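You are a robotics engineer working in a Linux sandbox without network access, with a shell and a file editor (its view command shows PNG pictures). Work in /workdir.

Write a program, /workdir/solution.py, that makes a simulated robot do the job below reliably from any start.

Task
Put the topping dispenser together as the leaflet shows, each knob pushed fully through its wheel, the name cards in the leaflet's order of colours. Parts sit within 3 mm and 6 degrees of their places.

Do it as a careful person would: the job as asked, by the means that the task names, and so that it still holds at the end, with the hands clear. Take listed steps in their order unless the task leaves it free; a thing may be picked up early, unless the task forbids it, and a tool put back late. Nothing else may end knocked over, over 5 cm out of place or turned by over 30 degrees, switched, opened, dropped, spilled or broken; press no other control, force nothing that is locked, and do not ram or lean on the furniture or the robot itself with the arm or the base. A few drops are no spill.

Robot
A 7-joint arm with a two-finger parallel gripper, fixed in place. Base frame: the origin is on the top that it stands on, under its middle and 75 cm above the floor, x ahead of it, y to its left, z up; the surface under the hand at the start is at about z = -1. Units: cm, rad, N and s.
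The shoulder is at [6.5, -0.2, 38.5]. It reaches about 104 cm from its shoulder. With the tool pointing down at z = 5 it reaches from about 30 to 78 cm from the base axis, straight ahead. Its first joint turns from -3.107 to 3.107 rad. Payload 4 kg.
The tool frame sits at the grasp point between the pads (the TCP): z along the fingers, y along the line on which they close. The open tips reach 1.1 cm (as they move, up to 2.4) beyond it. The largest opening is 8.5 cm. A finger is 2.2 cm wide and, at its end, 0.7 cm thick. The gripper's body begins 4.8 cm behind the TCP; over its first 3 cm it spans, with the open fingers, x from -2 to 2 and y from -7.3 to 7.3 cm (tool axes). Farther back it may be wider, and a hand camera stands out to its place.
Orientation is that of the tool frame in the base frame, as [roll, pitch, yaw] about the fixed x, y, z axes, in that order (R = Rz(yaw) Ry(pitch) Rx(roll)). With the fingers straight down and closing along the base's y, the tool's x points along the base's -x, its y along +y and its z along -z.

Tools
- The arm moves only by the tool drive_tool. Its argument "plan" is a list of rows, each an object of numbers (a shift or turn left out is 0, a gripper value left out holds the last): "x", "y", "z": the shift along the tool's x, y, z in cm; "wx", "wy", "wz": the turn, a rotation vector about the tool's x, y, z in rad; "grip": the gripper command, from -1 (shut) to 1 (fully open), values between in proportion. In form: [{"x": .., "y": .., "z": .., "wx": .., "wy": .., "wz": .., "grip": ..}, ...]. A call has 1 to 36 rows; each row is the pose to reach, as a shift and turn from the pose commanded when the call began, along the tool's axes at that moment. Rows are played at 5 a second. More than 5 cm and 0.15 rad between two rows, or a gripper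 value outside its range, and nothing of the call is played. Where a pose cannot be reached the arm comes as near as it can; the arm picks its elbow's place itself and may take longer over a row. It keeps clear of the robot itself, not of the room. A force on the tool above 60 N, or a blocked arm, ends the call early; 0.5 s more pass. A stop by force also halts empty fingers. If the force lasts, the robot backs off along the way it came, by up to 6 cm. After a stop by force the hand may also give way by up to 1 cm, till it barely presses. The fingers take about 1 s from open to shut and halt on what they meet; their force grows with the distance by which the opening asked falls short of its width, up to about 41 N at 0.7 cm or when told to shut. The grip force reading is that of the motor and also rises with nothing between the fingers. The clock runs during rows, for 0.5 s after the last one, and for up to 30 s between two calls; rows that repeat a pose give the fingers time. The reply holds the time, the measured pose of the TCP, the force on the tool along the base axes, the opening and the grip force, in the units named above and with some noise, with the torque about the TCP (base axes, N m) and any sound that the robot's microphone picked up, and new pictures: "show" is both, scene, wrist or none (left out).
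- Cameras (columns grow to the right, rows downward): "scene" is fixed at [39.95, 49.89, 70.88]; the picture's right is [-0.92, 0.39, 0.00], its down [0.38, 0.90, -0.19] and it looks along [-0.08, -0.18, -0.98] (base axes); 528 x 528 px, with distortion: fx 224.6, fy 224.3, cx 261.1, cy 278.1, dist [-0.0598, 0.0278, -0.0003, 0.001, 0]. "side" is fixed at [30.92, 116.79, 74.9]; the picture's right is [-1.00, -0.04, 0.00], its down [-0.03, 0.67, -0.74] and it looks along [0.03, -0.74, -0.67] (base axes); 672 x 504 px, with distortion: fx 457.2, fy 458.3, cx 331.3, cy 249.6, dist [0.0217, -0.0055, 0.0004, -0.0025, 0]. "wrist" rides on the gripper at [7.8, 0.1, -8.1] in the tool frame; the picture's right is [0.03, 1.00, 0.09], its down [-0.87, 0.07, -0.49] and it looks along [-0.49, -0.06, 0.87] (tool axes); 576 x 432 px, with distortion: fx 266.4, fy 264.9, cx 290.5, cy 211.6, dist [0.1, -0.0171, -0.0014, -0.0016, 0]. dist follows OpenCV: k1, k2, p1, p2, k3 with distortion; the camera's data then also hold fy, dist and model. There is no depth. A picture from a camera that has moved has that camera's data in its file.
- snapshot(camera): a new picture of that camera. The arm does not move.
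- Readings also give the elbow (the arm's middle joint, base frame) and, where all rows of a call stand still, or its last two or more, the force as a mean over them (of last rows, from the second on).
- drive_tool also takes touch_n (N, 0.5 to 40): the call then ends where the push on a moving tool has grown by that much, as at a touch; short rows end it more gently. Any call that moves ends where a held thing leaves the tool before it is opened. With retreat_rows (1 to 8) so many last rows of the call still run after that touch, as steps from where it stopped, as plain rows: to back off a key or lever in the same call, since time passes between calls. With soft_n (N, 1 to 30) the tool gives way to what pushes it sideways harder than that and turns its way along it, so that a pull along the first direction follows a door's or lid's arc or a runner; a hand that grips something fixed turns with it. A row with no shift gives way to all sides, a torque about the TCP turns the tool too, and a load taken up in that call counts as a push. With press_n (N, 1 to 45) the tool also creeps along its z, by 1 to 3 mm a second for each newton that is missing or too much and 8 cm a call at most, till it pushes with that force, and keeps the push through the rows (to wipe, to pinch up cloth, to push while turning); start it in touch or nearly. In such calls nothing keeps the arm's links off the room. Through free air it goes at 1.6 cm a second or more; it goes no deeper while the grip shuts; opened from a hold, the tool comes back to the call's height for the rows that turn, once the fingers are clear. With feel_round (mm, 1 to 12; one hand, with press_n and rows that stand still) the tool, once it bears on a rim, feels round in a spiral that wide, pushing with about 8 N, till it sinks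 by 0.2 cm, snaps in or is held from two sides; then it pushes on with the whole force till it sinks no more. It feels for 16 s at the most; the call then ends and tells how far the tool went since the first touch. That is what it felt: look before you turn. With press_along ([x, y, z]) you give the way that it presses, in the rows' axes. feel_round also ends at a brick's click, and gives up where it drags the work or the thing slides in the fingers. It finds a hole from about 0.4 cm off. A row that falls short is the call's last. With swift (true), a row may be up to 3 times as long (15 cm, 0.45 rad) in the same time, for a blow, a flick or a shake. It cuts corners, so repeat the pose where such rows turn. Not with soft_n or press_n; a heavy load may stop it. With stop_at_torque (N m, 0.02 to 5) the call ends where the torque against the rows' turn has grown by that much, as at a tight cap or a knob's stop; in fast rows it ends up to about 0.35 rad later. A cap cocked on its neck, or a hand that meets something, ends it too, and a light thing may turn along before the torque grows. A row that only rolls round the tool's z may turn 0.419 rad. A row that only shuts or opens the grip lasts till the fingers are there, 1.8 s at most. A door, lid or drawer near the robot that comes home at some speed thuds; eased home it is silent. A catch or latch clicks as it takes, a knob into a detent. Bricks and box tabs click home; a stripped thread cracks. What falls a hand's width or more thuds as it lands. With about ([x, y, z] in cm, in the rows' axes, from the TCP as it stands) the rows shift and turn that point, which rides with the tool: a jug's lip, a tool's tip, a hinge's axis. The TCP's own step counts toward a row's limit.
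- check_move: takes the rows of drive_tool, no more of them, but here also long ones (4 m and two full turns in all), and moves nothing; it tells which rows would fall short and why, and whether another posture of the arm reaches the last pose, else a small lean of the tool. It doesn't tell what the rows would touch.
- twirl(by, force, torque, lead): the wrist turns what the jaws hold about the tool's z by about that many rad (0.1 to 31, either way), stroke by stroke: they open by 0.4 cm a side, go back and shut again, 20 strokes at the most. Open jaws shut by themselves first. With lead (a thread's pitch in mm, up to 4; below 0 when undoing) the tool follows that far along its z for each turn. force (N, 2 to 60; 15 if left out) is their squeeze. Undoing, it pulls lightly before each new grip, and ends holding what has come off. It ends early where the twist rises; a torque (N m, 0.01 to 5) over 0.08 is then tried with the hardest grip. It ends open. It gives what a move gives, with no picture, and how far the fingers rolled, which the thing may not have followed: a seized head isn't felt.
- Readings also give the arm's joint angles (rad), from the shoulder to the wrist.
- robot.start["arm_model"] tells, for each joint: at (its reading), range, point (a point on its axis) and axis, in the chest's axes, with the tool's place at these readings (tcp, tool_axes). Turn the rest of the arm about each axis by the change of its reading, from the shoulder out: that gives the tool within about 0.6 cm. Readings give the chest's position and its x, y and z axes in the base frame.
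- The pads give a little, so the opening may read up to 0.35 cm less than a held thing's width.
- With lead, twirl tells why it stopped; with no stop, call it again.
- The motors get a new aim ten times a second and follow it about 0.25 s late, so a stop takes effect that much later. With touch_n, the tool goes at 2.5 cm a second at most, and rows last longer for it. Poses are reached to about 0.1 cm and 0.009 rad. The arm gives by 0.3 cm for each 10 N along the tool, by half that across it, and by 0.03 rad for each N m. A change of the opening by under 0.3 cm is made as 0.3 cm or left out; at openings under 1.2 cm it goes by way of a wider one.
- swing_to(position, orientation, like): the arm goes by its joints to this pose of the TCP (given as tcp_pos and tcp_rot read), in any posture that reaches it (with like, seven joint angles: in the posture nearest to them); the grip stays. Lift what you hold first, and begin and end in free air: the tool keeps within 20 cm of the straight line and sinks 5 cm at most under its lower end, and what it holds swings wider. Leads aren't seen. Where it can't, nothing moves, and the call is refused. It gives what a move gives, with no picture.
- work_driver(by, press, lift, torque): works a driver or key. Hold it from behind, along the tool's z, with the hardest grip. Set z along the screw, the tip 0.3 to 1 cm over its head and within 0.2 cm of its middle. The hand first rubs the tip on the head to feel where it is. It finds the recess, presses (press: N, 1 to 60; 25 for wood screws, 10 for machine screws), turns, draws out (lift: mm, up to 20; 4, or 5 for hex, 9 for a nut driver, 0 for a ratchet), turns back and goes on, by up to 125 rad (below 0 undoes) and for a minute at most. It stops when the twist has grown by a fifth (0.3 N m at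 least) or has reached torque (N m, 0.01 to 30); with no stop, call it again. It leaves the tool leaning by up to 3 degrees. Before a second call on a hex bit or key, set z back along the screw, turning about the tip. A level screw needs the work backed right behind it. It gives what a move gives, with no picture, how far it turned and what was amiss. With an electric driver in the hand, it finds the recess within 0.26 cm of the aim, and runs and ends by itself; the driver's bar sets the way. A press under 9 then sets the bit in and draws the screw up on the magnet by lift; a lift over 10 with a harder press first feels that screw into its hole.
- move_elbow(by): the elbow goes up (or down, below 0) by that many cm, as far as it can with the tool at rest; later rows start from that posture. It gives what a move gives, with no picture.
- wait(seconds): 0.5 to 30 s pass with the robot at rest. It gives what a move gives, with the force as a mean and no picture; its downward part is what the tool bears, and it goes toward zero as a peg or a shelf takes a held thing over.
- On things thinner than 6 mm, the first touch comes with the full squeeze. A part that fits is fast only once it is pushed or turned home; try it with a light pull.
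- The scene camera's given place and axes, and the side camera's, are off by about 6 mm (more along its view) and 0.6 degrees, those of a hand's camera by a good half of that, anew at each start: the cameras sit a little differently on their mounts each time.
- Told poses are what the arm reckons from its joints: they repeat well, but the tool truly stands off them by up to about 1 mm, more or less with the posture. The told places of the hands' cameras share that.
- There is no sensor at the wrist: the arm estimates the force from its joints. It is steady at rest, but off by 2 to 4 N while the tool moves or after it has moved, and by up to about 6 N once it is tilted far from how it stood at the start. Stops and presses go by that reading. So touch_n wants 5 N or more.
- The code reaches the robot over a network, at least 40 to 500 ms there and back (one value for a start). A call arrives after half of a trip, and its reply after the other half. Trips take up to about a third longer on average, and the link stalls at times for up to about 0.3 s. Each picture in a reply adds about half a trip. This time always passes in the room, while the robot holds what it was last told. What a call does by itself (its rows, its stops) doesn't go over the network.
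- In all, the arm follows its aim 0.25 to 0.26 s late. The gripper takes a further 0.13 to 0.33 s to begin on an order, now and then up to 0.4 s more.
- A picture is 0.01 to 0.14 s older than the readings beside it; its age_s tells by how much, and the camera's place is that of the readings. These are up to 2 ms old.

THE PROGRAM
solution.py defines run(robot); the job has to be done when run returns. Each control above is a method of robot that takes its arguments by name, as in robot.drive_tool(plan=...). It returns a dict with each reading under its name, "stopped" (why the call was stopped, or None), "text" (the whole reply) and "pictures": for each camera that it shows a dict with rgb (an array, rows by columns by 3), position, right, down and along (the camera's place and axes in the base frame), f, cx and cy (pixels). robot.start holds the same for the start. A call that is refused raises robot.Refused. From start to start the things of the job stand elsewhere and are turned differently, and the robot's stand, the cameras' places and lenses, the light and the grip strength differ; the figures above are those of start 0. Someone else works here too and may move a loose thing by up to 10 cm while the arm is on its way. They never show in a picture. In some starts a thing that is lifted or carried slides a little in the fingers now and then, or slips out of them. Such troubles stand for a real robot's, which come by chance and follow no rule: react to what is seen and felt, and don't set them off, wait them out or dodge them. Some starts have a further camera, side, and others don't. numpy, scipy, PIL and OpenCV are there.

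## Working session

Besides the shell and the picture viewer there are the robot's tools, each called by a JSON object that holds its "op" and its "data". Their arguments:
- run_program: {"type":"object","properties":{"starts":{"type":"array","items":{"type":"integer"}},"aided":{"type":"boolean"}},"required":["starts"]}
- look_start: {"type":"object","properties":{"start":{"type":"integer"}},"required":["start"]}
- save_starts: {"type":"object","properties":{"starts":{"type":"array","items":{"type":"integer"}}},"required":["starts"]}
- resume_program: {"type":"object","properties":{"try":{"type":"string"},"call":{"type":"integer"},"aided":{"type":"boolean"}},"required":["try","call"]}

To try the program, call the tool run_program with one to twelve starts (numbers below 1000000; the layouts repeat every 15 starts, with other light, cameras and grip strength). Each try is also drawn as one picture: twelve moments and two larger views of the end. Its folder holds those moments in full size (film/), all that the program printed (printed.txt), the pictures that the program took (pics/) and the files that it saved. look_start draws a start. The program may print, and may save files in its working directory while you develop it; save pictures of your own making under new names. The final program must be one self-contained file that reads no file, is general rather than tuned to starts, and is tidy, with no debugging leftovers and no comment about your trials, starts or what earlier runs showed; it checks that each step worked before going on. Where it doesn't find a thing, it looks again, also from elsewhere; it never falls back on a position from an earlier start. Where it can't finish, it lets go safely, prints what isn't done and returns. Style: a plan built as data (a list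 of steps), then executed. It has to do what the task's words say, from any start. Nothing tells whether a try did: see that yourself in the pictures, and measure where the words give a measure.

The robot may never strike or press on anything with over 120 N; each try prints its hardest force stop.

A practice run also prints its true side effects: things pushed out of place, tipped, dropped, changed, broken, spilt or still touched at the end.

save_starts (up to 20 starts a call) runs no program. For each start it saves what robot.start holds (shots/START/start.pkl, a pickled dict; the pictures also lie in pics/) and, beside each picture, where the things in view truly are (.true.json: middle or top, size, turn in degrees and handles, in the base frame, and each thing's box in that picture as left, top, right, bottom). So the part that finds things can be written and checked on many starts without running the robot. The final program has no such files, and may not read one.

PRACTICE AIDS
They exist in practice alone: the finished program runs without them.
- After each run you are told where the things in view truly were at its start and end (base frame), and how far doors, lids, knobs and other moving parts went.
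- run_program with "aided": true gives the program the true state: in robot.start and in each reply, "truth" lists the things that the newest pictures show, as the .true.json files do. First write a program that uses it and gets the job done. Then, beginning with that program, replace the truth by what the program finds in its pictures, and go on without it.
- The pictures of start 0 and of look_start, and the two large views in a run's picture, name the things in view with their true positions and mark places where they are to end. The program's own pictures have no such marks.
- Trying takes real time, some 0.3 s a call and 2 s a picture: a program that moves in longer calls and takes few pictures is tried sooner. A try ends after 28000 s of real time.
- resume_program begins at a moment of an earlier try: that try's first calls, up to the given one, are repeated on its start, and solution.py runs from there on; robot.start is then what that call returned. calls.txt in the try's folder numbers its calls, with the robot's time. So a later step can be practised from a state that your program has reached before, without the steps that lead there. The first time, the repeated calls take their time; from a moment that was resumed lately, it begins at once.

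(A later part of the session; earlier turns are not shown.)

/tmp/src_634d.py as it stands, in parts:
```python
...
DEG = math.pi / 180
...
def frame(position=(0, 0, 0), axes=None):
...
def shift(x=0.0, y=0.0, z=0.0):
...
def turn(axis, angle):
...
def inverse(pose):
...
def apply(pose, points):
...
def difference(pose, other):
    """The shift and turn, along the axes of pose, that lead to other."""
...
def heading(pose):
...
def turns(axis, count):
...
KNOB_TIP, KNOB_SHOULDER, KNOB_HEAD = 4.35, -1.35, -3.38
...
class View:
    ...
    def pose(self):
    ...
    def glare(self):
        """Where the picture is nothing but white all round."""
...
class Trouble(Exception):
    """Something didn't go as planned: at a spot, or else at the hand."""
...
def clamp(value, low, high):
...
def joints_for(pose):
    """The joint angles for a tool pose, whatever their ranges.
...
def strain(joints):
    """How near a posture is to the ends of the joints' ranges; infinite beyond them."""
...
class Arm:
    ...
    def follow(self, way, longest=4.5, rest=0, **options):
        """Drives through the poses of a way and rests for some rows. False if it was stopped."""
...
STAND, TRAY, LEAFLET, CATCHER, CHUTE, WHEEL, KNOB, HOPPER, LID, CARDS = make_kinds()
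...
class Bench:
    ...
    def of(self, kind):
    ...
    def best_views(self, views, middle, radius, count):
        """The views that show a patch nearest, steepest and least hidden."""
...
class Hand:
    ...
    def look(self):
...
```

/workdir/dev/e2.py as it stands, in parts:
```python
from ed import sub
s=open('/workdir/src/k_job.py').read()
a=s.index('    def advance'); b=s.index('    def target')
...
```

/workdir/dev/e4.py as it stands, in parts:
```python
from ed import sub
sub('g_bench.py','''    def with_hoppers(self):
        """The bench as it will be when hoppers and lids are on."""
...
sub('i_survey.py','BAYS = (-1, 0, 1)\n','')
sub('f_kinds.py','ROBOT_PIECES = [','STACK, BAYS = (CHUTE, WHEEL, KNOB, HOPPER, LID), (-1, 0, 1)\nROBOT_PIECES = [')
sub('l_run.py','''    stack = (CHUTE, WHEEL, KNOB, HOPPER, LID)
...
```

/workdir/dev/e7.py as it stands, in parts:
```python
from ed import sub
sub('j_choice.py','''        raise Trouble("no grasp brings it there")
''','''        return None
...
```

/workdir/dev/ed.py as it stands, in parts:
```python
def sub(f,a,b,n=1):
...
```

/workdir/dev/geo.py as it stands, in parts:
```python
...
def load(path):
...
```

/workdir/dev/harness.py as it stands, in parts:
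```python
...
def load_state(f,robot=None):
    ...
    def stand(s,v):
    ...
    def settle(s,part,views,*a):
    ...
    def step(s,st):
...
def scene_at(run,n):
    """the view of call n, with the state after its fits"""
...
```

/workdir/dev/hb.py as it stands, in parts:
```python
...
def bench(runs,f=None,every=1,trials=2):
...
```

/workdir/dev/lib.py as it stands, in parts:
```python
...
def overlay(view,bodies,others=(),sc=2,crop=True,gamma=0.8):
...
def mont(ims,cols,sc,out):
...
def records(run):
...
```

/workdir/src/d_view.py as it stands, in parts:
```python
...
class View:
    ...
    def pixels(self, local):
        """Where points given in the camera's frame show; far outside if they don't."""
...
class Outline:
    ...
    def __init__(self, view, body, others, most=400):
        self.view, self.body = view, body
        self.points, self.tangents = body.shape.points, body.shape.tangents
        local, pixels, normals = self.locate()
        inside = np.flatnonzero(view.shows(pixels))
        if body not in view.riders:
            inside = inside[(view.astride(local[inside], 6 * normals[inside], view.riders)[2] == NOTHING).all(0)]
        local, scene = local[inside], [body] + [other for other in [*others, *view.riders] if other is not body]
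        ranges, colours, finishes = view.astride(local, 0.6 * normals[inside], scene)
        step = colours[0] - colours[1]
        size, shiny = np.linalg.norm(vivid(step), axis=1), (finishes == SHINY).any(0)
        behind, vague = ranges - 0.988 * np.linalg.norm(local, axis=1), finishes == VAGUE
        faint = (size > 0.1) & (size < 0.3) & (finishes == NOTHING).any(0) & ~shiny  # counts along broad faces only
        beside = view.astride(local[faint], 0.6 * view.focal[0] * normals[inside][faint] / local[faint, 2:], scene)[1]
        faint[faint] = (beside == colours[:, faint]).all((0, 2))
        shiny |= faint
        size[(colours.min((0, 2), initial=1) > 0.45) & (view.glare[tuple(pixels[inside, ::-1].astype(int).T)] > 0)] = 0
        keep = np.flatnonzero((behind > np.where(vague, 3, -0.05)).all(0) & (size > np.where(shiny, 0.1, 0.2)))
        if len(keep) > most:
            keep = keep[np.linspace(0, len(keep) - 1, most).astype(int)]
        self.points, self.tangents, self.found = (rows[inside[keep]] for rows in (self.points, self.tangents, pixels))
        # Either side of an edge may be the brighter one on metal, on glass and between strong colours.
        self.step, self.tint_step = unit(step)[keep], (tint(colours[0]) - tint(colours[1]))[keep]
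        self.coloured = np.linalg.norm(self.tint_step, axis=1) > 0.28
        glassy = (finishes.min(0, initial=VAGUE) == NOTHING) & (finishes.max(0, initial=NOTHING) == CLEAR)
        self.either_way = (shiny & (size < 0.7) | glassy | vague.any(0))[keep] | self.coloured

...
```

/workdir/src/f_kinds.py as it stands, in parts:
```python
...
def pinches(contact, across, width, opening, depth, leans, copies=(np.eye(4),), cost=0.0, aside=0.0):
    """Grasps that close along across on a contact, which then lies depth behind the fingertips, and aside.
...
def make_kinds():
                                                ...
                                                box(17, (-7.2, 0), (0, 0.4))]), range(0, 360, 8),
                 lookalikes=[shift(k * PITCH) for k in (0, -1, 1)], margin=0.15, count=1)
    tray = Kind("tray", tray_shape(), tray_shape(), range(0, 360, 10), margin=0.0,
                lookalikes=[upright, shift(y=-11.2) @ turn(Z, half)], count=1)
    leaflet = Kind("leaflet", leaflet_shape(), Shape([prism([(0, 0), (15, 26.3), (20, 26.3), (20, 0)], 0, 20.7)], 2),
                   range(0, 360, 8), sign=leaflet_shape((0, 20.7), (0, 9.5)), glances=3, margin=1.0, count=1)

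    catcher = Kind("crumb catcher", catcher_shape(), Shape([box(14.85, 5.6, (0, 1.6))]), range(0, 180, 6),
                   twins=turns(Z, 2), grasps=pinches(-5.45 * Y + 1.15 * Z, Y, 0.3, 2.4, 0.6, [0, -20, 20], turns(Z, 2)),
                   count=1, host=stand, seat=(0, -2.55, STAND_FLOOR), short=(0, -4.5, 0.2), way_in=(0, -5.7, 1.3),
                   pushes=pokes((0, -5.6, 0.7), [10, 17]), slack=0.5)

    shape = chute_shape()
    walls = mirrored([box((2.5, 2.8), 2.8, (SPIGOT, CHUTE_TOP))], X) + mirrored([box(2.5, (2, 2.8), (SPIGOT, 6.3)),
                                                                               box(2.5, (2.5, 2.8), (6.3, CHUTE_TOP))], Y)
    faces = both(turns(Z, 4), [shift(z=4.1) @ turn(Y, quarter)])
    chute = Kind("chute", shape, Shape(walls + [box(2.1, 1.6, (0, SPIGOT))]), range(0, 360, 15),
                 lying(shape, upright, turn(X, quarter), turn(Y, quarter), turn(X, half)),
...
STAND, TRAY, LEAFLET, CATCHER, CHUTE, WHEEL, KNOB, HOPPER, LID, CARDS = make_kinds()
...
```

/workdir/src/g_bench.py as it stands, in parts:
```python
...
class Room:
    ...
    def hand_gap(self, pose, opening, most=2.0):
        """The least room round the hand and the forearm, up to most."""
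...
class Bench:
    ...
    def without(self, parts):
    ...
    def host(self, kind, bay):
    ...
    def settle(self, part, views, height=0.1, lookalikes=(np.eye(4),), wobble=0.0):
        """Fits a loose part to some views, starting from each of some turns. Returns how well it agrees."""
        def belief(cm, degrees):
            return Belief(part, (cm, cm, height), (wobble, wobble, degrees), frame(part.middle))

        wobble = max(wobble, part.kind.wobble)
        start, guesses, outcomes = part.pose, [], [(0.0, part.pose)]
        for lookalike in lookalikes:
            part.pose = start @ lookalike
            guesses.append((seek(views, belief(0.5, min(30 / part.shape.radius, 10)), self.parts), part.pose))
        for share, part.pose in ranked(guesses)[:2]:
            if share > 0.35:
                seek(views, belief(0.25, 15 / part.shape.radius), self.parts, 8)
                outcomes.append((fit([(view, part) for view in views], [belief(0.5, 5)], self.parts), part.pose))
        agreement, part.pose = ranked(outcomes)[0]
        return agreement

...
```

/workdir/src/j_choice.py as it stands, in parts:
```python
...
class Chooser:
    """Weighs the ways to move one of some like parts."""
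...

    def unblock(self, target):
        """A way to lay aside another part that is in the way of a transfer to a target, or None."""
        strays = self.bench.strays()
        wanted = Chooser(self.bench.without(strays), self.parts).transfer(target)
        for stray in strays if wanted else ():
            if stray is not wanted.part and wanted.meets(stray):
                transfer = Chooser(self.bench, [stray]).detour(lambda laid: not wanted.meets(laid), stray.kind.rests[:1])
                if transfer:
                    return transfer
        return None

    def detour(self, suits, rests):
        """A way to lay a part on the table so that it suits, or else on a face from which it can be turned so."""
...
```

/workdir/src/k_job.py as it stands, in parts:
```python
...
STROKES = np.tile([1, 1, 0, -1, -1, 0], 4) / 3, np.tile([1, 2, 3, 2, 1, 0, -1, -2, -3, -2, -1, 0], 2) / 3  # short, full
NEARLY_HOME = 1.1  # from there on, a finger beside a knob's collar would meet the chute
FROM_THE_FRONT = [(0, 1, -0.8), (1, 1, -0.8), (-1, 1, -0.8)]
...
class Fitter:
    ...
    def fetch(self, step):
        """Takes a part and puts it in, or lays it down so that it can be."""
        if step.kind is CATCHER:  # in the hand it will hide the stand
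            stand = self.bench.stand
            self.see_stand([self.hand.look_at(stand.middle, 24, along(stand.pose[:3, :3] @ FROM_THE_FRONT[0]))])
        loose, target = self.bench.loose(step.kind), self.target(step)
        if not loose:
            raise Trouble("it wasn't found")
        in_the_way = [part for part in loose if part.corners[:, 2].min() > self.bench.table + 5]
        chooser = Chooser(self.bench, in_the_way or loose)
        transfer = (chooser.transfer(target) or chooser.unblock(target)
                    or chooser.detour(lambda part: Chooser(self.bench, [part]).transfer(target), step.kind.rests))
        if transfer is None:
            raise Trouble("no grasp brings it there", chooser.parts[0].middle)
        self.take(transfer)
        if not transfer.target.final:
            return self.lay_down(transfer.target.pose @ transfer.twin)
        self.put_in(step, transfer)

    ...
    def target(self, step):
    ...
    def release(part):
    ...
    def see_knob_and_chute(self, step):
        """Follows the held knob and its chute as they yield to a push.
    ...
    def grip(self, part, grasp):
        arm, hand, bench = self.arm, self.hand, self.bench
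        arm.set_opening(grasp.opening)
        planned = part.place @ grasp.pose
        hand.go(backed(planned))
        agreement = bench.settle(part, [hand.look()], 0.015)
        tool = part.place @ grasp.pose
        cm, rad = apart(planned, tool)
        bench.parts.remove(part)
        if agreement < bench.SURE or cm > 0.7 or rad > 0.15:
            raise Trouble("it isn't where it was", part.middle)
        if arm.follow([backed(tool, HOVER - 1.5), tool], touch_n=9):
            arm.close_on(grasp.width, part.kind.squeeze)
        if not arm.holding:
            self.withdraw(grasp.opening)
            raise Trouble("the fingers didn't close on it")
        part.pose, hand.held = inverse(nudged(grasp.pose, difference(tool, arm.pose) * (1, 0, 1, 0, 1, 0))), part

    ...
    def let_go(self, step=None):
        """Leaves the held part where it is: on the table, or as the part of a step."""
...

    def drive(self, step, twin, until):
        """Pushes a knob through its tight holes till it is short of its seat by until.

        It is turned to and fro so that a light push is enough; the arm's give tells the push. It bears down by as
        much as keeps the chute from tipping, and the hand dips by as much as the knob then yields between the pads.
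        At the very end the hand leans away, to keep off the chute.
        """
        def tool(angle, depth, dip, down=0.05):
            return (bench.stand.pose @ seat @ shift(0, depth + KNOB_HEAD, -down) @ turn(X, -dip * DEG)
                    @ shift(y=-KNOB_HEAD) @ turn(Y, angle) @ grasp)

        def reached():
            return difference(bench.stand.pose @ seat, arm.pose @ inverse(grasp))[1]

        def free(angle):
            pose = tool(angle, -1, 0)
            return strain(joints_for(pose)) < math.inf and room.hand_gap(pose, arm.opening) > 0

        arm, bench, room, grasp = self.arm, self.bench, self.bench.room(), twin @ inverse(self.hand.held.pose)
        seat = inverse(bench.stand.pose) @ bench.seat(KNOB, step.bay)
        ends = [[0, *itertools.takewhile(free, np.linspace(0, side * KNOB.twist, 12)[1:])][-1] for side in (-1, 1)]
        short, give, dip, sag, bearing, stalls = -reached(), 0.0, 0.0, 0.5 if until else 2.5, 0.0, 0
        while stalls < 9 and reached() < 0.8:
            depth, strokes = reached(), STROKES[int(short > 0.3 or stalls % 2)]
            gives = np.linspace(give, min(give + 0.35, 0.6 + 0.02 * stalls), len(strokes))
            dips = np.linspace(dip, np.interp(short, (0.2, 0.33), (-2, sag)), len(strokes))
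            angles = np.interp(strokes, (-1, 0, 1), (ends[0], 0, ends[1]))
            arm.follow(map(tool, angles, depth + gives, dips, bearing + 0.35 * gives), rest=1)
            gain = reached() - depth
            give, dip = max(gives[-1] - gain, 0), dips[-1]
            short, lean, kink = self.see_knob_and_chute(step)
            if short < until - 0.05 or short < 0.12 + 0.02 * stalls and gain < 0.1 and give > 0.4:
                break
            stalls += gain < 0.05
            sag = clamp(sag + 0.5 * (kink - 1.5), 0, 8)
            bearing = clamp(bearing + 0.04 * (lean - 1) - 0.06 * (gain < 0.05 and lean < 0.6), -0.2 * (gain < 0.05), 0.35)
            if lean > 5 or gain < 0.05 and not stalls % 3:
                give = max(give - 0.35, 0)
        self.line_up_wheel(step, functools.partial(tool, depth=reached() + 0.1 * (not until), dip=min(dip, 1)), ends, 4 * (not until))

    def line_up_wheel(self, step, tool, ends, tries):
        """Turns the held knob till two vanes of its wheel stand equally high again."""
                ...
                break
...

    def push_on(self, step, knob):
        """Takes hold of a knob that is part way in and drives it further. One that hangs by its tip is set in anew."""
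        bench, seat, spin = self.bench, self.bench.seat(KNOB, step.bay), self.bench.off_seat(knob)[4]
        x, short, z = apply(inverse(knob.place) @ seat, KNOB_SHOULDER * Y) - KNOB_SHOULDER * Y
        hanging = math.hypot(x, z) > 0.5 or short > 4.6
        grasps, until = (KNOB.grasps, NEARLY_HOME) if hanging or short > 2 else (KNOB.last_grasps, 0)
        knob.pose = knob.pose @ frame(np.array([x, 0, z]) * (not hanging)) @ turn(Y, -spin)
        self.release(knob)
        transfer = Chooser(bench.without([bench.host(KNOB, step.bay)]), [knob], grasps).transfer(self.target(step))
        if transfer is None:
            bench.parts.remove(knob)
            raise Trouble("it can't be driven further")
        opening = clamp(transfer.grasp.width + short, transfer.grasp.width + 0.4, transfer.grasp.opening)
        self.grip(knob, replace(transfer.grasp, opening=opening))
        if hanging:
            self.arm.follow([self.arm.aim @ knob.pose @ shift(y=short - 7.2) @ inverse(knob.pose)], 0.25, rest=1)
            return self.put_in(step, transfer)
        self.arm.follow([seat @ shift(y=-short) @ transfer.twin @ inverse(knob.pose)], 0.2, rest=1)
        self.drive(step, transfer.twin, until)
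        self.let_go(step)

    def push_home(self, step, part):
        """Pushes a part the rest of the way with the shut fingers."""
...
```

```bash
cd /workdir; grep "search crumb" runs/044_start54/log.txt; cat dev/lib.py | sed -n 1,80p; sed -n 40,110p src/d_view.py
```

```text
[43 105s]  search crumb catcher [([46.0, 22.0, 0.0], 0.64)] cpu 45
import os
for _k in ("OMP_NUM_THREADS","OPENBLAS_NUM_THREADS"): os.environ[_k]="1"
import glob,pickle,json,sys,os
from PIL import Image
_src=''.join(open(f).read() for f in sorted(glob.glob('/workdir/src/*.py')))
import hashlib
_f=f'/tmp/src_{hashlib.md5(_src.encode()).hexdigest()[:4]}.py'; open(_f,'w').write(_src)
exec(compile(_src,_f,'exec'))
np.set_printoptions(precision=3,suppress=True,linewidth=170)
def tool_of(o): return frame(o['tcp_pos'],Rotation.from_euler('xyz',o['tcp_rot']).as_matrix())
def pkv(run,n,cam):
    f=glob.glob(f'/workdir/runs/{run}*/m_{n:02d}_*.pkl')[0]
    o=pickle.load(open(f,'rb'))
    v=View(list(o['pictures'].values())[0],cam,[Body(Shape(fingers(o['gripper_width']),0.25),tool_of(o))]); v.o=o; v.name=f.split('/')[-1]
    return v
def overlay(view,bodies,others=(),sc=2,crop=True,gamma=0.8):
    im=cv2.resize(view.rgb,None,fx=sc,fy=sc,interpolation=cv2.INTER_CUBIC); im=(255*(im/255.)**gamma).astype(np.uint8)
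    allp=[]
    for b in bodies:
        o=Outline(view,b,others,most=2000)
        if not len(o.points): continue
        o.search(2.5); r=o.residuals()[0]; px=o.locate()[1]; allp.append(px)
        for p,s,m in zip(px,o.strength,r):
            col=(255,0,0) if s==0 else (0,255,0) if abs(m)<0.7 else (255,255,0)
            q=(p+0.5)*sc-0.5
            cv2.circle(im,(int(round(q[0])),int(round(q[1]))),1,col,-1)
    if crop and allp:
        a=np.vstack(allp); lo=np.maximum(a.min(0)-25,0)*sc; hi=(a.max(0)+25)*sc
        im=im[int(lo[1]):int(hi[1]),int(lo[0]):int(hi[0])]
    return np.ascontiguousarray(im)
def mont(ims,cols,sc,out):
    ims=[cv2.resize(i,None,fx=sc,fy=sc,interpolation=cv2.INTER_CUBIC if sc>1 else cv2.INTER_AREA) if sc!=1 else i for i in ims]
    rows=[ims[i:i+cols] for i in range(0,len(ims),cols)]
    W=np.zeros((sum(max(i.shape[0] for i in r) for r in rows),max(sum(i.shape[1] for i in r) for r in rows),3),np.uint8); y=0
    for r in rows:
        x=0
        for i in r: W[y:y+i.shape[0],x:x+i.shape[1]]=i; x+=i.shape[1]
        y+=max(i.shape[0] for i in r)
    Image.fromarray(W).save('/workdir/v/'+out)
def plane(v,pose,ax,at,ur,vr,s=40,grid=1.0,gamma=0.7):
    """view rectified on the plane axis ax = at of pose; first other axis to the right, second upward"""
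    a=np.arange(ur[0],ur[1],1/s);b=np.arange(vr[1],vr[0],-1/s)
    A,B=np.meshgrid(a,b); P=np.insert(np.stack([A,B],-1),ax,at,axis=-1)
    uv=v.project(apply(pose,P)).astype(np.float32)
    im=cv2.remap(v.rgb,uv[...,0],uv[...,1],cv2.INTER_CUBIC); im=(255*(im/255.)**gamma).astype(np.uint8)
    xs=np.arange(np.ceil(ur[0]/grid)*grid,ur[1],grid); ys=np.arange(np.ceil(vr[0]/grid)*grid,vr[1],grid)
    for x in xs:
        for y in ys:
            cv2.drawMarker(im,(int(round((x-ur[0])*s)),int(round((vr[1]-y)*s))),(255,0,255) if abs(x)<1e-6 or abs(y)<1e-6 else (255,255,0),cv2.MARKER_CROSS,5,1)
        cv2.putText(im,f'{x:g}',(int((x-ur[0])*s)-4,12),0,0.4,(255,0,0),1)
    for y in ys: cv2.putText(im,f'{y:g}',(1,int((vr[1]-y)*s)+4),0,0.4,(255,0,0),1)
    return im
def edge_report(sight,others=(),reach=4,minn=6):
    """per straight edge: the 2-dof offset that the views ask for"""
    G={}
    for v,b in sight:
        o=Outline(v,b,others,most=5000)
        if not len(o.points): continue
        o.search(reach); r,J,_=o.residuals()
        for p,t,s,m,j in zip(o.points,o.tangents,o.strength,r,J):
            if s<0.3: continue
            t=t*np.sign(t[np.abs(t).argmax()]); base=p-t*(p@t)
            G.setdefault((tuple(t.round(2)+0.),tuple(base.round(2)+0.)),[]).append((m,*j[:3]))
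    for k,L in sorted(G.items()):
        if len(L)<minn: continue
        L=np.array(L); w=np.ones(len(L))
        for _ in range(6):
            N=L[:,1:].T@(L[:,1:]*w[:,None])+np.eye(3)*4; d=np.linalg.solve(N,L[:,1:].T@(L[:,0]*w)); w=1/(1+((L[:,0]-L[:,1:]@d)/0.5)**2)
        print(np.array(k[0]),np.array(k[1]),'n',len(L),'->',(np.array(k[1])+d).round(2),'sd',np.sqrt(np.diag(np.linalg.inv(N))).round(2))
def rest(x,y,z,yaw): return shift(x,y,z)@turn(Z,yaw*DEG)
def truth(s):
    T={}
    for f in glob.glob(f'/workdir/shots/{s%15}/pics/*.true.json'):
        for t in json.load(open(f))['things']: T[(t['name'],tuple(t['centre']))]=t
    return list(T.values())
def true_stand(s):
    t=[t for t in truth(s) if 'stand' in t['name']][0]
    return rest(t['centre'][0],t['centre'][1],t['foot_top_z'][0],t['yaw'])@shift(0,1.3,0)

KINDS={k.name:k for k in [STAND,TRAY,LEAFLET,CATCHER,CHUTE,WHEEL,KNOB,HOPPER,LID,ROBOT,*CARDS.values()]}

    @property
    def pose(self):
        return self.told @ self.camera.pose

    def levelled(self):
        """The picture, scaled so that the commonest bright greenish colour becomes the table's."""
        colours = cv2.blur(self.rgb, (5, 5))[::6, ::6].reshape(-1, 3) + 1.0
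        logs = np.log(colours)
        features = np.c_[logs[:, 1] / 0.2, (logs[:, 1] - logs[:, 0]) / 0.03, (logs[:, 1] - logs[:, 2]) / 0.03]
        greenness = logs @ (-1, 2, -1)
        weights = (np.clip(greenness - np.percentile(greenness, 90) + 0.2, 0.01, 0.2) * colours[:, 1]) ** 2
        nearness = np.exp(-0.5 * cdist(features[::13], features, "sqeuclidean")) * weights
        likeliest = nearness[nearness.sum(1).argmax()]
        return cv2.GaussianBlur(self.rgb * np.float32(TABLE * likeliest.sum() / (likeliest @ colours)), (0, 0), 0.8)

    @property
    def table_mask(self):
        """Where the picture is even and has the table's tint."""
        colours, window = cv2.blur(self.levelled, (3, 3)), np.ones((7, 7), np.uint8)
        spread = cv2.morphologyEx(np.log(colours[..., 1] + 0.05), cv2.MORPH_GRADIENT, window)
        return np.uint8((np.linalg.norm(tint(colours) - tint(TABLE), axis=2) < 0.06) & (spread < 0.12)
                        & (colours[..., 1] > 0.35))

    def glare(self):
        """Where the picture is nothing but white all round."""
        return cv2.erode(np.uint8(cv2.blur(self.rgb, (3, 3)).min(2) > 247), np.ones((11, 11), np.uint8))

    def pixels(self, local):
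        """Where points given in the camera's frame show; far outside if they don't."""
        depth = np.maximum(local[..., 2], 1e-3)
        x, y = local[..., 0] / depth, local[..., 1] / depth
        r2 = x * x + y * y
        k1, k2, p1, p2, k3 = self.dist
        gain = 1 + r2 * (k1 + r2 * (k2 + r2 * k3))
        bent = np.stack([x * gain + 2 * p1 * x * y + p2 * (r2 + 2 * x * x),
                         y * gain + p1 * (r2 + 2 * y * y) + 2 * p2 * x * y], -1)
        return np.where((r2 < 2.6)[..., None], bent * self.focal + self.centre, -1000.0)

    def project(self, points):
        return self.pixels(apply(inverse(self.pose), points))

    def shows(self, pixels, margin=3):
        return ((pixels >= margin) & (pixels < self.size - 1 - margin)).all(-1)

    def trace(self, rays, bodies):
        """The range, expected colour and finish of what lies along rays (base frame)."""
        eye = self.pose[:3, 3]
        ranges, veils, colours = np.full(len(rays), 1e3), np.full(len(rays), 1e3), np.tile(TABLE, (len(rays), 1))
        finishes = np.full(len(rays), NOTHING)
        for body in bodies:
            pose, shape = body.place, body.shape
            towards = apply(pose, shape.middle) - eye
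            near = np.flatnonzero(towards @ towards - np.maximum(rays @ towards, 0) ** 2 < shape.radius ** 2)
            if len(near):
                reach, piece, plane, veil = shape.cast(apply(inverse(pose), eye), rays[near] @ pose[:3, :3],
                                                       upright=pose[2, 2] > 0.5)
                first = reach < ranges[near]
                light = 0.55 + 0.45 * np.clip(plane[first, :3] @ pose[2, :3], 0, 1)
                light[plane[first] @ (*shape.middle, 1) > 1] *= shape.gloom
                hit, piece = near[first], piece[first]
                ranges[hit], finishes[hit] = reach[first], shape.finishes[piece]
                colours[hit] = shape.colours[piece] * light[:, None]
                veils[near] = np.minimum(veils[near], veil)
        tinted = veils < ranges
        colours[tinted] = 0.4 * colours[tinted] + 0.6 * TINT
        return ranges, colours, np.where(tinted & (finishes == NOTHING), CLEAR, finishes)

    def astride(self, local, offsets, bodies):
```

```bash
cd /workdir/dev; python - <<'E'
from harness import *
for t in json.load(open('/workdir/shots/54/pics/000_scene.true.json'))['things']:
    if 'catch' in t['name'] or 'stand' in t['name']: print(t['name'],t['centre'],t['yaw'])
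h,S=load_state('/workdir/runs/044_start54/mine/step0.pkl')
c=h.bench.of(CATCHER)[0]; print(c.pose[:3,3],heading(c.pose)/DEG)
d,R=records('044_start54')
ns=[n for n in range(44) if os.path.exists(f'{d}/mine/{n:03d}.png')]
V=[]
for n in ns:
    _,v=scene_at('044_start54',n); v.camera=h.camera; V.append(v)
B=h.bench.best_views(V,c.middle,15,5)
print([(v.n,round(v.glare.mean(),2)) for v in B])
_,v=scene_at('044_start54',79); 
mont([overlay(v,[c],h.bench.parts,1,False,1.5) for v in B+[v]],3,1,'a.png')
E
```

```text
topping dispenser stand [24.9, 18.4, 3.8] 79.0
crumb catcher [45.4, 23.7, 0.3] 95.0
[45.534 21.815 -0.555] 95.22400723859293Traceback (most recent call last):
  File "<stdin>", line 10, in <module>
  File "/workdir/dev/harness.py", line 79, in scene_at
    d,R=records(run); h,S=load_state(f'{d}/mine/{n:03d}.pkl'); p=picture(d,R,n)
                          ~~~~~~~~~~^^^^^^^^^^^^^^^^^^^^^^^^^
  File "/workdir/dev/harness.py", line 12, in load_state
    S=pickle.load(open(f,'rb')); B=Bench(); B.parts=[Part(KINDS[n],p) for n,p,_,_ in S['parts']]; B.table=S['table']; B.spots=S.get('spots',[]); B.foreign=S.get('foreign',B.foreign)
                  ~~~~^^^^^^^^
FileNotFoundError: [Errno 2] No such file or directory: '/workdir/runs/044_start54/mine/000.pkl'
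```

```bash
cd /workdir/dev; python - <<'E'
from harness import *
h,S=load_state('/workdir/runs/044_start54/mine/step0.pkl')
c=h.bench.of(CATCHER)[0]
d,R=records('044_start54')
ns=[n for n in range(1,44) if os.path.exists(f'{d}/mine/{n:03d}.pkl')]
V=[]
for n in ns:
    _,v=scene_at('044_start54',n); v.camera=h.camera; V.append(v)
B=h.bench.best_views(V,c.middle,15,5)
print([(v.n,round(v.glare.mean(),2)) for v in B])
_,v=scene_at('044_start54',79); 
mont([overlay(v,[c],h.bench.parts,1,False,1.5) for v in B+[v]],3,1,'a.png')
p=c.pose
for dx in (0,1,1.9,-1,-1.9):
    c.pose=p@shift(dx); print(dx,round(h.bench.settle(c,B[:3]),2),c.pose[:3,3],end=' | ')
    c.pose=p@shift(dx); print(round(h.bench.settle(c,[v],0.015),2),c.pose[:3,3])
E
```

```text
[(3, np.float64(0.01)), (17, np.float64(0.0)), (15, np.float64(0.01)), (5, np.float64(0.0)), (37, np.float64(0.0))]
0 0.64 [45.545 21.73  -0.525] | 0.71 [45.556 21.96  -0.571]
1 0.83 [45.366 23.622 -0.58 ] | 0.7 [45.494 22.692 -0.563]
1.9 0.82 [45.368 23.615 -0.57 ] | 0.79 [45.406 23.645 -0.571]
-1 0.65 [45.584 21.186 -0.583] | 0.81 [45.671 20.769 -0.553]
-1.9 0.63 [45.592 21.104 -0.591] | 0.83 [45.766 19.728 -0.561]
```

View /workdir/v/a.png

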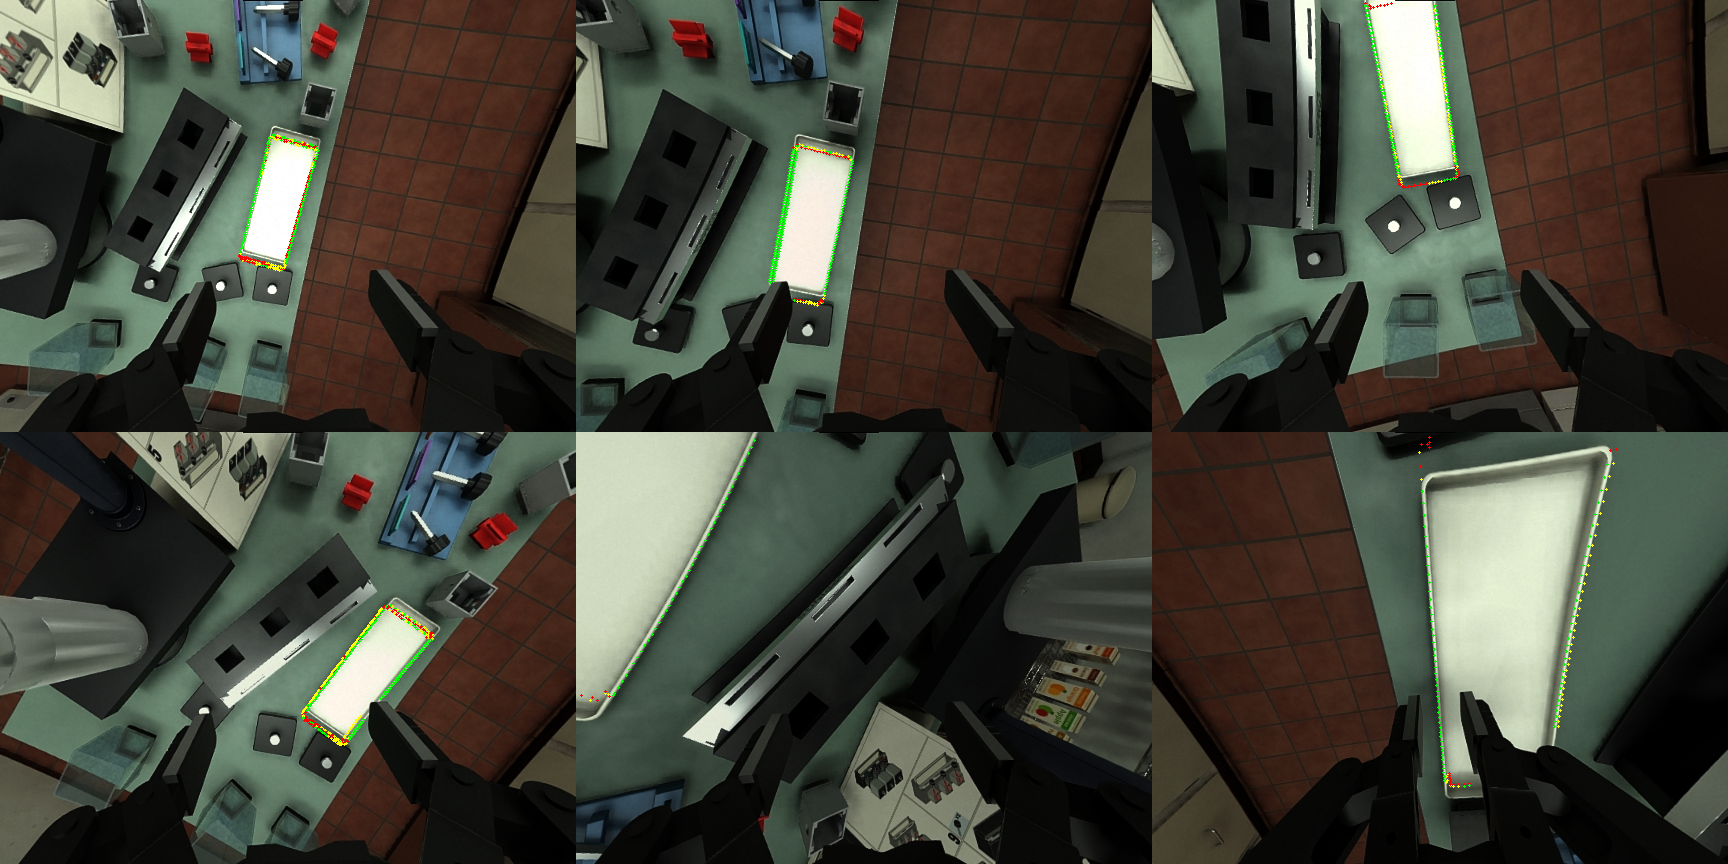

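```bash
cd /workdir; cat runs/042_start51/printed.txt | head -20; grep "search hopper\|accept hopper" runs/042_start51/log.txt | head -5 | cut -c1-160; grep "crumb" runs/044_start51/log.txt | grep -v leads | tail -12 | cut -c1-150; cat dev/res.py; sed -n '/^class Proxy/,/^def /p' dev/lib.py
```

```text
[198] crumb catcher (middle): no grasp brings it there
[309] crumb catcher (middle): it wasn't found
[399] crumb catcher (middle): it wasn't found
[917] hopper (left): no grasp brings it there
[1023] hopper (left): no grasp brings it there
[1302] crumb catcher (middle): it wasn't found
[1393] crumb catcher (middle): there is no clear way for the hand
[1401] crumb catcher (middle): there is no clear way for the hand
[1409] crumb catcher (middle): there is no clear way for the hand
[1417] crumb catcher (middle): there is no clear way for the hand
Not done: crumb catcher (middle): there is no clear way for the hand.
[46 105s]  search hopper [([11.0, -28.0, 5.0], 0.75)] cpu 79
[76 183s]  search hopper [([36.0, -42.0, 6.0], 0.66)] cpu 101
[114 275s]  search hopper [] cpu 123
[265 763s]  accept hopper [ 61.8 -58.8   4.6] up [-0.82  0.47  0.33]
[946 2475s]  accept hopper [ 72.5 -20.7   5.5] up [ 0.94  0.26 -0.21]
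[26 52s]  search crumb catcher [([51.0, -8.0, 0.0], 0.71)] cpu 15
[231 817s] STEP 0 crumb catcher (middle) 23:02:58
[253 854s]   settle crumb catcher 0.36 0.20 -0.06 0.01 / -0.3 -0.1 -0.5
[254 854s]  search crumb catcher [([51.0, -8.0, 1.0], 0.71)] cpu 742
[259 871s]  take crumb catcher [50.8 -8.2 -0.2] tilt 0 w 0.3
[265 890s]   settle crumb catcher 0.64 0.00 -0.07 -0.01 / -0.2 0.4 -0.2
[279 916s]  inserted crumb catcher (middle) probes 1 [-0.04  0.01 -0.  ]
[296 957s]   measure crumb catcher (middle) 0.6 0.01 -0.11 -0.03 / 2.0 0.2 0.5
[1821 4955s] STEP 28 crumb catcher (middle) 00:39:12
[1827 4966s]   measure crumb catcher (middle) 0.53 -0.06 -0.13 -0.04 / 1.9 -0.3 0.2
"""res.py RUN:K:END[:TAG] ... : resume script that picks the case by the tool's place"""
import sys,pickle
C=[]
for a in sys.argv[1:]:
    run,k,end,*tag=a.split(':'); tag=tag[0] if tag else f'step{k}'; S=pickle.load(open(f'/workdir/runs/{run}/mine/{tag}.pkl','rb')); print(run,'call',S['n'])
    C.append((list(S['reply']['tcp_pos']),run,int(k),int(end),tag,S['n']))
open('/workdir/solution.py','w').write(f'''import sys
sys.path.insert(0,'/workdir/dev')
from harness import *
def run(robot):
  _,run,k,end,tag,n=min({C},key=lambda c:math.dist(c[0],robot.start['tcp_pos']))
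  r=Proxy(robot,n); h,S=load_state(f'/workdir/runs/{{run}}/mine/{{tag}}.pkl',r); r.hand=h; instrument(r); j=job_from(h); r.colours=S['colours']
  try:
    plan=make_plan(r.colours,h.bench.far_bays_first)
    if 'again' in tag: j.recover(plan[k],h.arm.pose[:3,3])
    r.k=k-1
    for step in plan[k:end]:
        why=j.carry_out(step)
        if why: print('NOT DONE',step,why)
    j.finish()
  except Exception as e:
    r.say(traceback.format_exc()); print(repr(e))
''')
class Proxy:
    """records the calls"""
    def __init__(s,robot,n=0): s.r=robot; s.start=robot.start; s.Refused=robot.Refused; s.n=n; s.log=open('log.txt','w',buffering=1); s.rec=open('rec.pkl','wb'); s.dump('start',{},robot.start); s.t=0
    def dump(s,name,kw,o):
        if 'wrist' in o.get('pictures',{}): os.makedirs('mine',exist_ok=True); cv2.imwrite(f'mine/{s.n:03d}.png',np.asarray(o['pictures']['wrist']['rgb'],np.uint8)[...,::-1],[cv2.IMWRITE_PNG_COMPRESSION,1])
        o=dict(o); o['pictures']={c:{k:v for k,v in p.items() if k!='rgb'} for c,p in o.get('pictures',{}).items()}
        pickle.dump((s.n,name,kw,o),s.rec); s.rec.flush()
    def say(s,*a): print(f'[{s.n} {s.t:.0f}s]',*a,file=s.log)
    def __getattr__(s,name):
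        def call(**kw):
            o=getattr(s.r,name)(**kw); s.n+=1; s.dump(name,kw,o); s.t=o.get('time',s.t)
            if name!='snapshot':
                s.say('   ',name,len(kw.get('plan',[])),{k:v for k,v in kw.items() if k!='plan'} or '',np.round(o['tcp_pos'],2),'F',o['force'],'w',o['gripper_width'],o['grip_force'],o['stopped'] or '')
            return o
        return call
def records(run):
```

```bash
cd /workdir; cp -r src /tmp/src_bak11; cd dev; cat ed.py; python - <<'E'
from ed import sub
import re
s=open('/workdir/src/k_job.py').read()
a=s.index("    def drive(self, step, twin, until):"); b=s.index("    def line_up_wheel(")
s=s[:a]+'''    def drive(self, step, twin, until):
        """Pushes a knob through its tight wheel till it is short of its seat by until, or needs a new grip.

        It is turned to and fro so that a light push is enough; the arm's give tells the push. It bears down by as
        much as keeps the chute from tipping, and the hand follows it as it yields and creeps between the pads.
        At the very end the hand leans away, to keep off the chute.
        """
        def tool(angle, depth, dip, down=0.05):
            return (bench.stand.pose @ seat @ shift(0, depth + KNOB_HEAD, -down) @ turn(X, -dip * DEG)
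                    @ shift(y=-KNOB_HEAD) @ turn(Y, angle) @ grasp)

        def reached():
            return difference(bench.stand.pose @ seat, arm.pose @ inverse(grasp))[1]

        def free(angle):
            pose = tool(angle, -1, 0)
            return strain(joints_for(pose)) < math.inf and room.hand_gap(pose, arm.opening) > 0

        arm, bench, room, knob = self.arm, self.bench, self.bench.room(), self.hand.held
        seat, grasp = inverse(bench.stand.pose) @ bench.seat(KNOB, step.bay), twin @ inverse(knob.pose)
        ends = [[0, *itertools.takewhile(free, np.linspace(0, side * KNOB.twist, 12)[1:])][-1] for side in (-1, 1)]
        short, give, dip, sag, bearing, stalls, heights = -reached(), 0.0, 0.0, 0.0, 0.0, 0, iter(HEIGHTS)
        while stalls < len(HEIGHTS) and reached() < 0.8:
            depth, strokes = reached(), STROKES[int(short > 0.3 or stalls % 2)]
            gives = np.linspace(give, clamp(give + 0.35, 0.35, 0.6 + 0.02 * stalls), len(strokes))
            dips = np.linspace(dip, np.interp(short, (0.2, 0.33), (-2, sag + (0.5 if until else 3))), len(strokes))
            angles = np.interp(strokes, (-1, 0, 1), (ends[0], 0, ends[1]))
            arm.follow(map(tool, angles, depth + gives, dips, bearing + 0.4 * np.maximum(gives, 0)), rest=1)
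            gain = reached() - depth
            give, dip = max(gives[-1] - gain, 0), dips[-1]
            short, lean, kink = self.see_knob_and_chute(step)
            head = apply(knob.pose, KNOB_HEAD * Y)
            if until:
                grasp = grasp @ frame((apply(inverse(grasp), KNOB_HEAD * Y) - head) * (1, 0, 1))
            if short < (3 if head[2] < 0.5 else until - 0.05) or short < 0.12 + 0.02 * stalls and gain < 0.1 < give - 0.3:
                break
            sag, bearing = clamp(sag + 0.5 * (kink - 2.5), 0, 5), 0.05 + clamp(0.1 * (lean - 1.5), 0, 0.3)
            if short > 4.95 and (give > 0.28 or lean > 3):  # its tip has met the end of the wheel's hub
                give, bearing, stalls = -0.5, -next(heights), stalls + 1
            elif gain < 0.05:
                stalls += 1
                give = give if stalls % 3 else -0.1
            give = min(give, 0.2 if lean > 5 else math.inf)
        if short > 4.75:
            arm.follow([tool(0, reached() - 0.3, 0, 0), tool(0, -7, 0, 0)], 0.2, rest=1)
            raise Trouble("its tip didn't go into the wheel")
        relaxed = functools.partial(tool, depth=reached() + (0 if until else 0.1), dip=min(dip, 1))
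        self.line_up_wheel(step, relaxed, ends, 0 if until else 4)

'''+s[b:]
a=s.index("    def push_on(self, step, knob):"); b=s.index("    def push_home(")
s=s[:a]+'''    def push_on(self, step, knob):
        """Takes hold of a knob that is part way in, and droops, and drives it further."""
        bench, seat = self.bench, self.bench.seat(KNOB, step.bay)
        x, y, z = apply(inverse(seat) @ knob.place, KNOB_HEAD * Y)
        short, overhang = KNOB_HEAD - y, KNOB_SHOULDER - y
        slope = max((-z - HOLE_PLAY) / overhang, 0.06)
        grasps, until = (KNOB.grasps, NEARLY_HOME) if short > 2 else (KNOB.last_grasps, 0)
        self.release(knob)
        knob.pose = seat @ shift(x, y, -HOLE_PLAY - slope * overhang) @ turn(X, slope) @ shift(y=-KNOB_HEAD)
        transfer = Chooser(bench.without([bench.host(KNOB, step.bay)]), [knob], grasps).transfer(self.target(step))
        if transfer is None:
            bench.parts.remove(knob)
            raise Trouble("it can't be driven further")
        opening = clamp(transfer.grasp.width + short, transfer.grasp.width + 0.4, transfer.grasp.opening)
        self.grip(knob, replace(transfer.grasp, opening=opening))
        self.arm.follow([seat @ shift(0, -short, -HOLE_PLAY) @ transfer.twin @ inverse(knob.pose)], 0.2, rest=1)
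        self.drive(step, transfer.twin, until)
        self.let_go(step)

'''+s[b:]
s=s.replace('''NEARLY_HOME = 1.1 ''','''HEIGHTS = [0.15, 0.3, -0.15, 0.45, 0, 0.2, -0.3, 0.35, 0.1]  # at which a knob's tip is tried on its wheel
HOLE_PLAY = 0.12  # of a knob in its chute
NEARLY_HOME = 1.1 ''')
s=s.replace("agreement = bench.settle(part, [hand.look()], 0.015)","agreement = bench.settle(part, [hand.look()], 0.015, wobble=0.3)")
s=s.replace('''        chooser = Chooser(self.bench, in_the_way or loose)
        transfer = (chooser.transfer(target) or chooser.unblock(target)
                    or chooser.detour(lambda part: Chooser(self.bench, [part]).transfer(target), step.kind.rests))
        if transfer is None:
            raise Trouble("no grasp brings it there", chooser.parts[0].middle)
''','''        transfer = in_the_way and Chooser(self.bench, in_the_way).towards(target) \\
            or Chooser(self.bench, loose).towards(target)
        if transfer is None:
            raise Trouble("no grasp brings it there", (in_the_way or loose)[0].middle)
''')
open('/workdir/src/k_job.py','w').write(s)
sub('j_choice.py','''    def unblock(self, target):''','''    def towards(self, target):
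        """The next transfer on the way to a target: right there, of a part in the way, or to a stop. Or None."""
        return (self.transfer(target) or self.unblock(target)
                or self.detour(lambda part: Chooser(self.bench, [part]).transfer(target), self.kind.rests))

    def unblock(self, target):''')
sub('g_bench.py',"wobble = max(wobble, part.kind.wobble)","wobble = wobble or part.kind.wobble")
sub('d_view.py','''        size[(colours.min((0, 2), initial=1) > 0.45) & (view.glare[tuple(pixels[inside, ::-1].astype(int).T)] > 0)] = 0
''','''        if body.shape.colours.min() > 0.85:  # a white thing shows no edge in glare
            size[view.glare[tuple(pixels[inside, ::-1].astype(int).T)] > 0] = 0
''')
sub('f_kinds.py','''                   twins=turns(Z, 2), grasps=pinches(-5.45 * Y + 1.15 * Z, Y, 0.3, 2.4, 0.6, [0, -20, 20], turns(Z, 2)),
''','''                   lookalikes=[shift(x) for x in (0, 1, -1, 2, -2)], twins=turns(Z, 2),
                   grasps=pinches(-5.45 * Y + 1.15 * Z, Y, 0.3, 2.4, 0.6, [0, -20, 20], turns(Z, 2)),
''')
E
cat dryr.py; cat dry.py | head -40
```

```text
def sub(f,a,b,n=1):
    f='/workdir/'+(f if '/' in f else 'src/'+f)
    s=open(f).read(); assert s.count(a)>=1,(f,a); assert n==0 or s.count(a)==1,(f,a,'many'); open(f,'w').write(s.replace(a,b))
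from dry import *
seed=int(sys.argv[1]); rng=np.random.default_rng(seed); runs=[r for r in sorted(glob.glob('/workdir/runs/03*/mine/step0.pkl')+glob.glob('/workdir/runs/04*/mine/step0.pkl')) if '031_start35' not in r]; t0=time.time(); n=0
while time.time()-t0<float(sys.argv[2]):
    f=runs[rng.integers(len(runs))]; h,S=load_state(f); B=h.bench; s=rng.integers(15); st=true_stand(s); st[2,3]=B.table
    M=st@rest(*rng.normal(0,2,2),0,rng.normal(0,4))@inverse(B.stand.pose)
    for p in B.parts[1:]: p.pose=M@p.pose
    B.spots=apply(M,B.spots); B.foreign=apply(M,B.foreign)
    if min(Room(B.parts[:1],-9).gap(p.pose,p.kind.hull) for p in B.parts[1:] if p.kind is not LEAFLET)<-0.3 or max(math.hypot(p.middle[0]-6,p.middle[1]) for p in B.parts)>88: continue
    n+=1; os.makedirs('/tmp/mine',exist_ok=True); os.chdir('/tmp'); save_state(h,f'dry{seed}_{n}'); o=dry(h)
    if o: print(f'{seed}_{n}',s,B.stand.pose[:2,3].round(),round(heading(B.stand.pose)/DEG),*o,flush=True)
print(n)
"""dry run of the choices"""
from harness import *
def dry(h,colours=('orange','purple','teal'),verbose=False,first=0,last=99):
    B=h.bench; F=Fitter(h); out=[]; arm=h.arm
    def goto(p): h.route(p); arm.pose=arm.aim=p; arm.joints=joints_for(p)
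    def at(p): arm.pose=arm.aim=p; arm.joints=joints_for(p)
    def take(t):
        tool=t.part.place@t.grasp.pose; arm.opening=t.grasp.opening; goto(backed(tool)); B.parts.remove(t.part); t.part.pose=inverse(t.grasp.pose); h.held=t.part; arm.opening=t.grasp.width; at(moved(tool,LIFT*Z))
        if verbose: out.append(f'{t.part.kind.name[:4]}{t.cost:.1f}')
    def put(pose,bay=None):
        p=h.held; tool=pose@inverse(p.pose); h.held=None; p.pose=pose; p.on=None; B.add(p,bay); at(backed(tool))
    def lay(pose): out.append('lay-'+h.held.kind.name); goto(moved(pose@inverse(h.held.pose),3*Z)); put(pose)
    F.take,F.lay_down=take,lay; F.bring=lambda st,tw,g:(goto(F.tool_for(st,tw,STANDOFF)),put(B.seat(st.kind,st.bay)@tw,st.bay)); F.insert=F.work_in=F.push_home=lambda *a:None; F.let_go=lambda *a:None; F.inspect=lambda *a:True; F.see_stand=h.look_at=lambda *a:None
    for st in make_plan(colours,B.far_bays_first)[first:last]:
        try:
            for _ in range(6):
                if F.advance(st): break
            else: out.append(f'LOOP {st}')
        except Trouble as t: out.append(f'FAIL {st} {t} {[p.middle[:2].round().tolist() for p in B.loose(st.kind)]}'); return out
    return out
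if __name__=='__main__':
    for run in sys.argv[1:]:
        h,S=load_state(f'/workdir/runs/{run}/mine/step0.pkl'); t=time.time(); print(run,h.bench.stand.pose[:2,3].round(),round(heading(h.bench.stand.pose)/DEG),*dry(h,verbose=True),f'{time.time()-t:.0f}s',flush=True)
```

```bash
cd /workdir; for r in runs/03[3-9]_* runs/04*; do [ -f $r/printed.txt ] || continue; s=$(grep "slipped" $r/printed.txt | grep -v "^Not" | sed 's/: it.*//; s/ (.*//' | tr '\n' ' '); nd=$(grep -i -m1 "^Not done" $r/printed.txt); [ -n "$s$nd" ] && echo "${r:5} $s | $nd"; done | cut -c1-200
```

```text
033_start44     raise Trouble("it slipped out of the fingers") lib.Trouble  | 
038_start38 [188] crumb catcher [587] knob [632] knob  | Not done: crumb catcher (middle): no grasp brings it there.
038_start41  | Not done: knob (left): its tip didn't find the hole.
038_start42  | Not done: knob (right): no grasp brings it there.
039_start38 [424] knob  | 
039_start41  | Not done: purple card (middle): no grasp brings it there.
039_start42  | Not done: orange card (left): no grasp brings it there.
039_start45 [202] wheel [219] wheel [375] knob  | Not done: wheel (right): it slipped out of the fingers.
039_start46 [688] teal card  | Not done: crumb catcher (middle): no grasp brings it there.
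039_start47 [319] knob  | 
040_start0 [61] crumb catcher [178] chute  | 
040_start1 [59] crumb catcher [110] chute  | 
040_start2 [79] crumb catcher [172] chute  | 
040_start4 [57] crumb catcher [106] chute  | 
040_start5 [83] crumb catcher [107] crumb catcher [197] chute [377] wheel [418] wheel [457] knob [499] knob [563] hopper [741] orange card  | Not done: chute (right): it wasn't found.
040_start6 [87] chute [146] chute  | 
040_start7 [60] crumb catcher [109] chute  | 
041_start0 [150] chute [191] wheel [680] hopper [816] lid [941] lid [990] orange card [1049] purple card [1120] teal card  | Not done: hopper (middle): it didn't go in.
041_start1 [129] chute [484] knob [549] knob [594] hopper [727] lid [766] lid [806] orange card [884] purple card [985] teal card  | Not done: chute (right): it wasn't found.
041_start2 [62] crumb catcher [112] chute [174] chute [277] wheel [389] knob [433] hopper [549] hopper [947] lid [976] orange card [1021] purple card  | Not done: hopper (middle): no grasp brings it t
041_start3 [90] crumb catcher [144] chute [281] chute [423] wheel [464] knob [505] knob [554] hopper [711] lid [794] purple card  | Not done: chute (right): no grasp brings it there.
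041_start4 [58] crumb catcher [109] chute [442] chute  | Not done: chute (middle): no grasp brings it there.
041_start6 [61] crumb catcher [117] chute [411] knob [452] knob [561] hopper [678] lid [717] lid [781] purple card [823] teal card  | Not done: chute (right): it wasn't found.
041_start7 [186] wheel [301] knob [617] hopper [719] hopper [1367] orange card  | Not done: knob (right): no grasp brings it there.
041_start8 [61] crumb catcher [157] chute [203] chute [261] chute [351] wheel [398] knob [447] knob [537] hopper [908] purple card [960] teal card  | Not done: hopper (left): it wasn't found.
042_start45 [438] knob  | 
042_start46 [382] knob  | Not done: knob (right): it wasn't found.
042_start50 [83] crumb catcher  | Not done: knob (left): an earlier part has come off.
042_start51  | Not done: crumb catcher (middle): there is no clear way for the hand.
042_start52 [213] knob [300] knob [452] knob [535] knob [605] knob [741] hopper [1213] teal card  | Not done: knob (right): an earlier part has come off.
043_start52 [502] knob  | 
044_start38  | Not done: knob (right): an earlier part has come off.
044_start45 [89] crumb catcher  | Not done: knob (right): an earlier part has come off.
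044_start46 [171] wheel [338] knob  | Not done: wheel (right): no grasp brings it there.
044_start50  | Not done: knob (left): no grasp brings it there.
044_start51 [1226] knob  | Not done: chute (left): it isn't where it was.
044_start53 [311] knob  | 
044_start54 [307] crumb catcher [816] knob  | 
044_start55 [391] knob  | 
```

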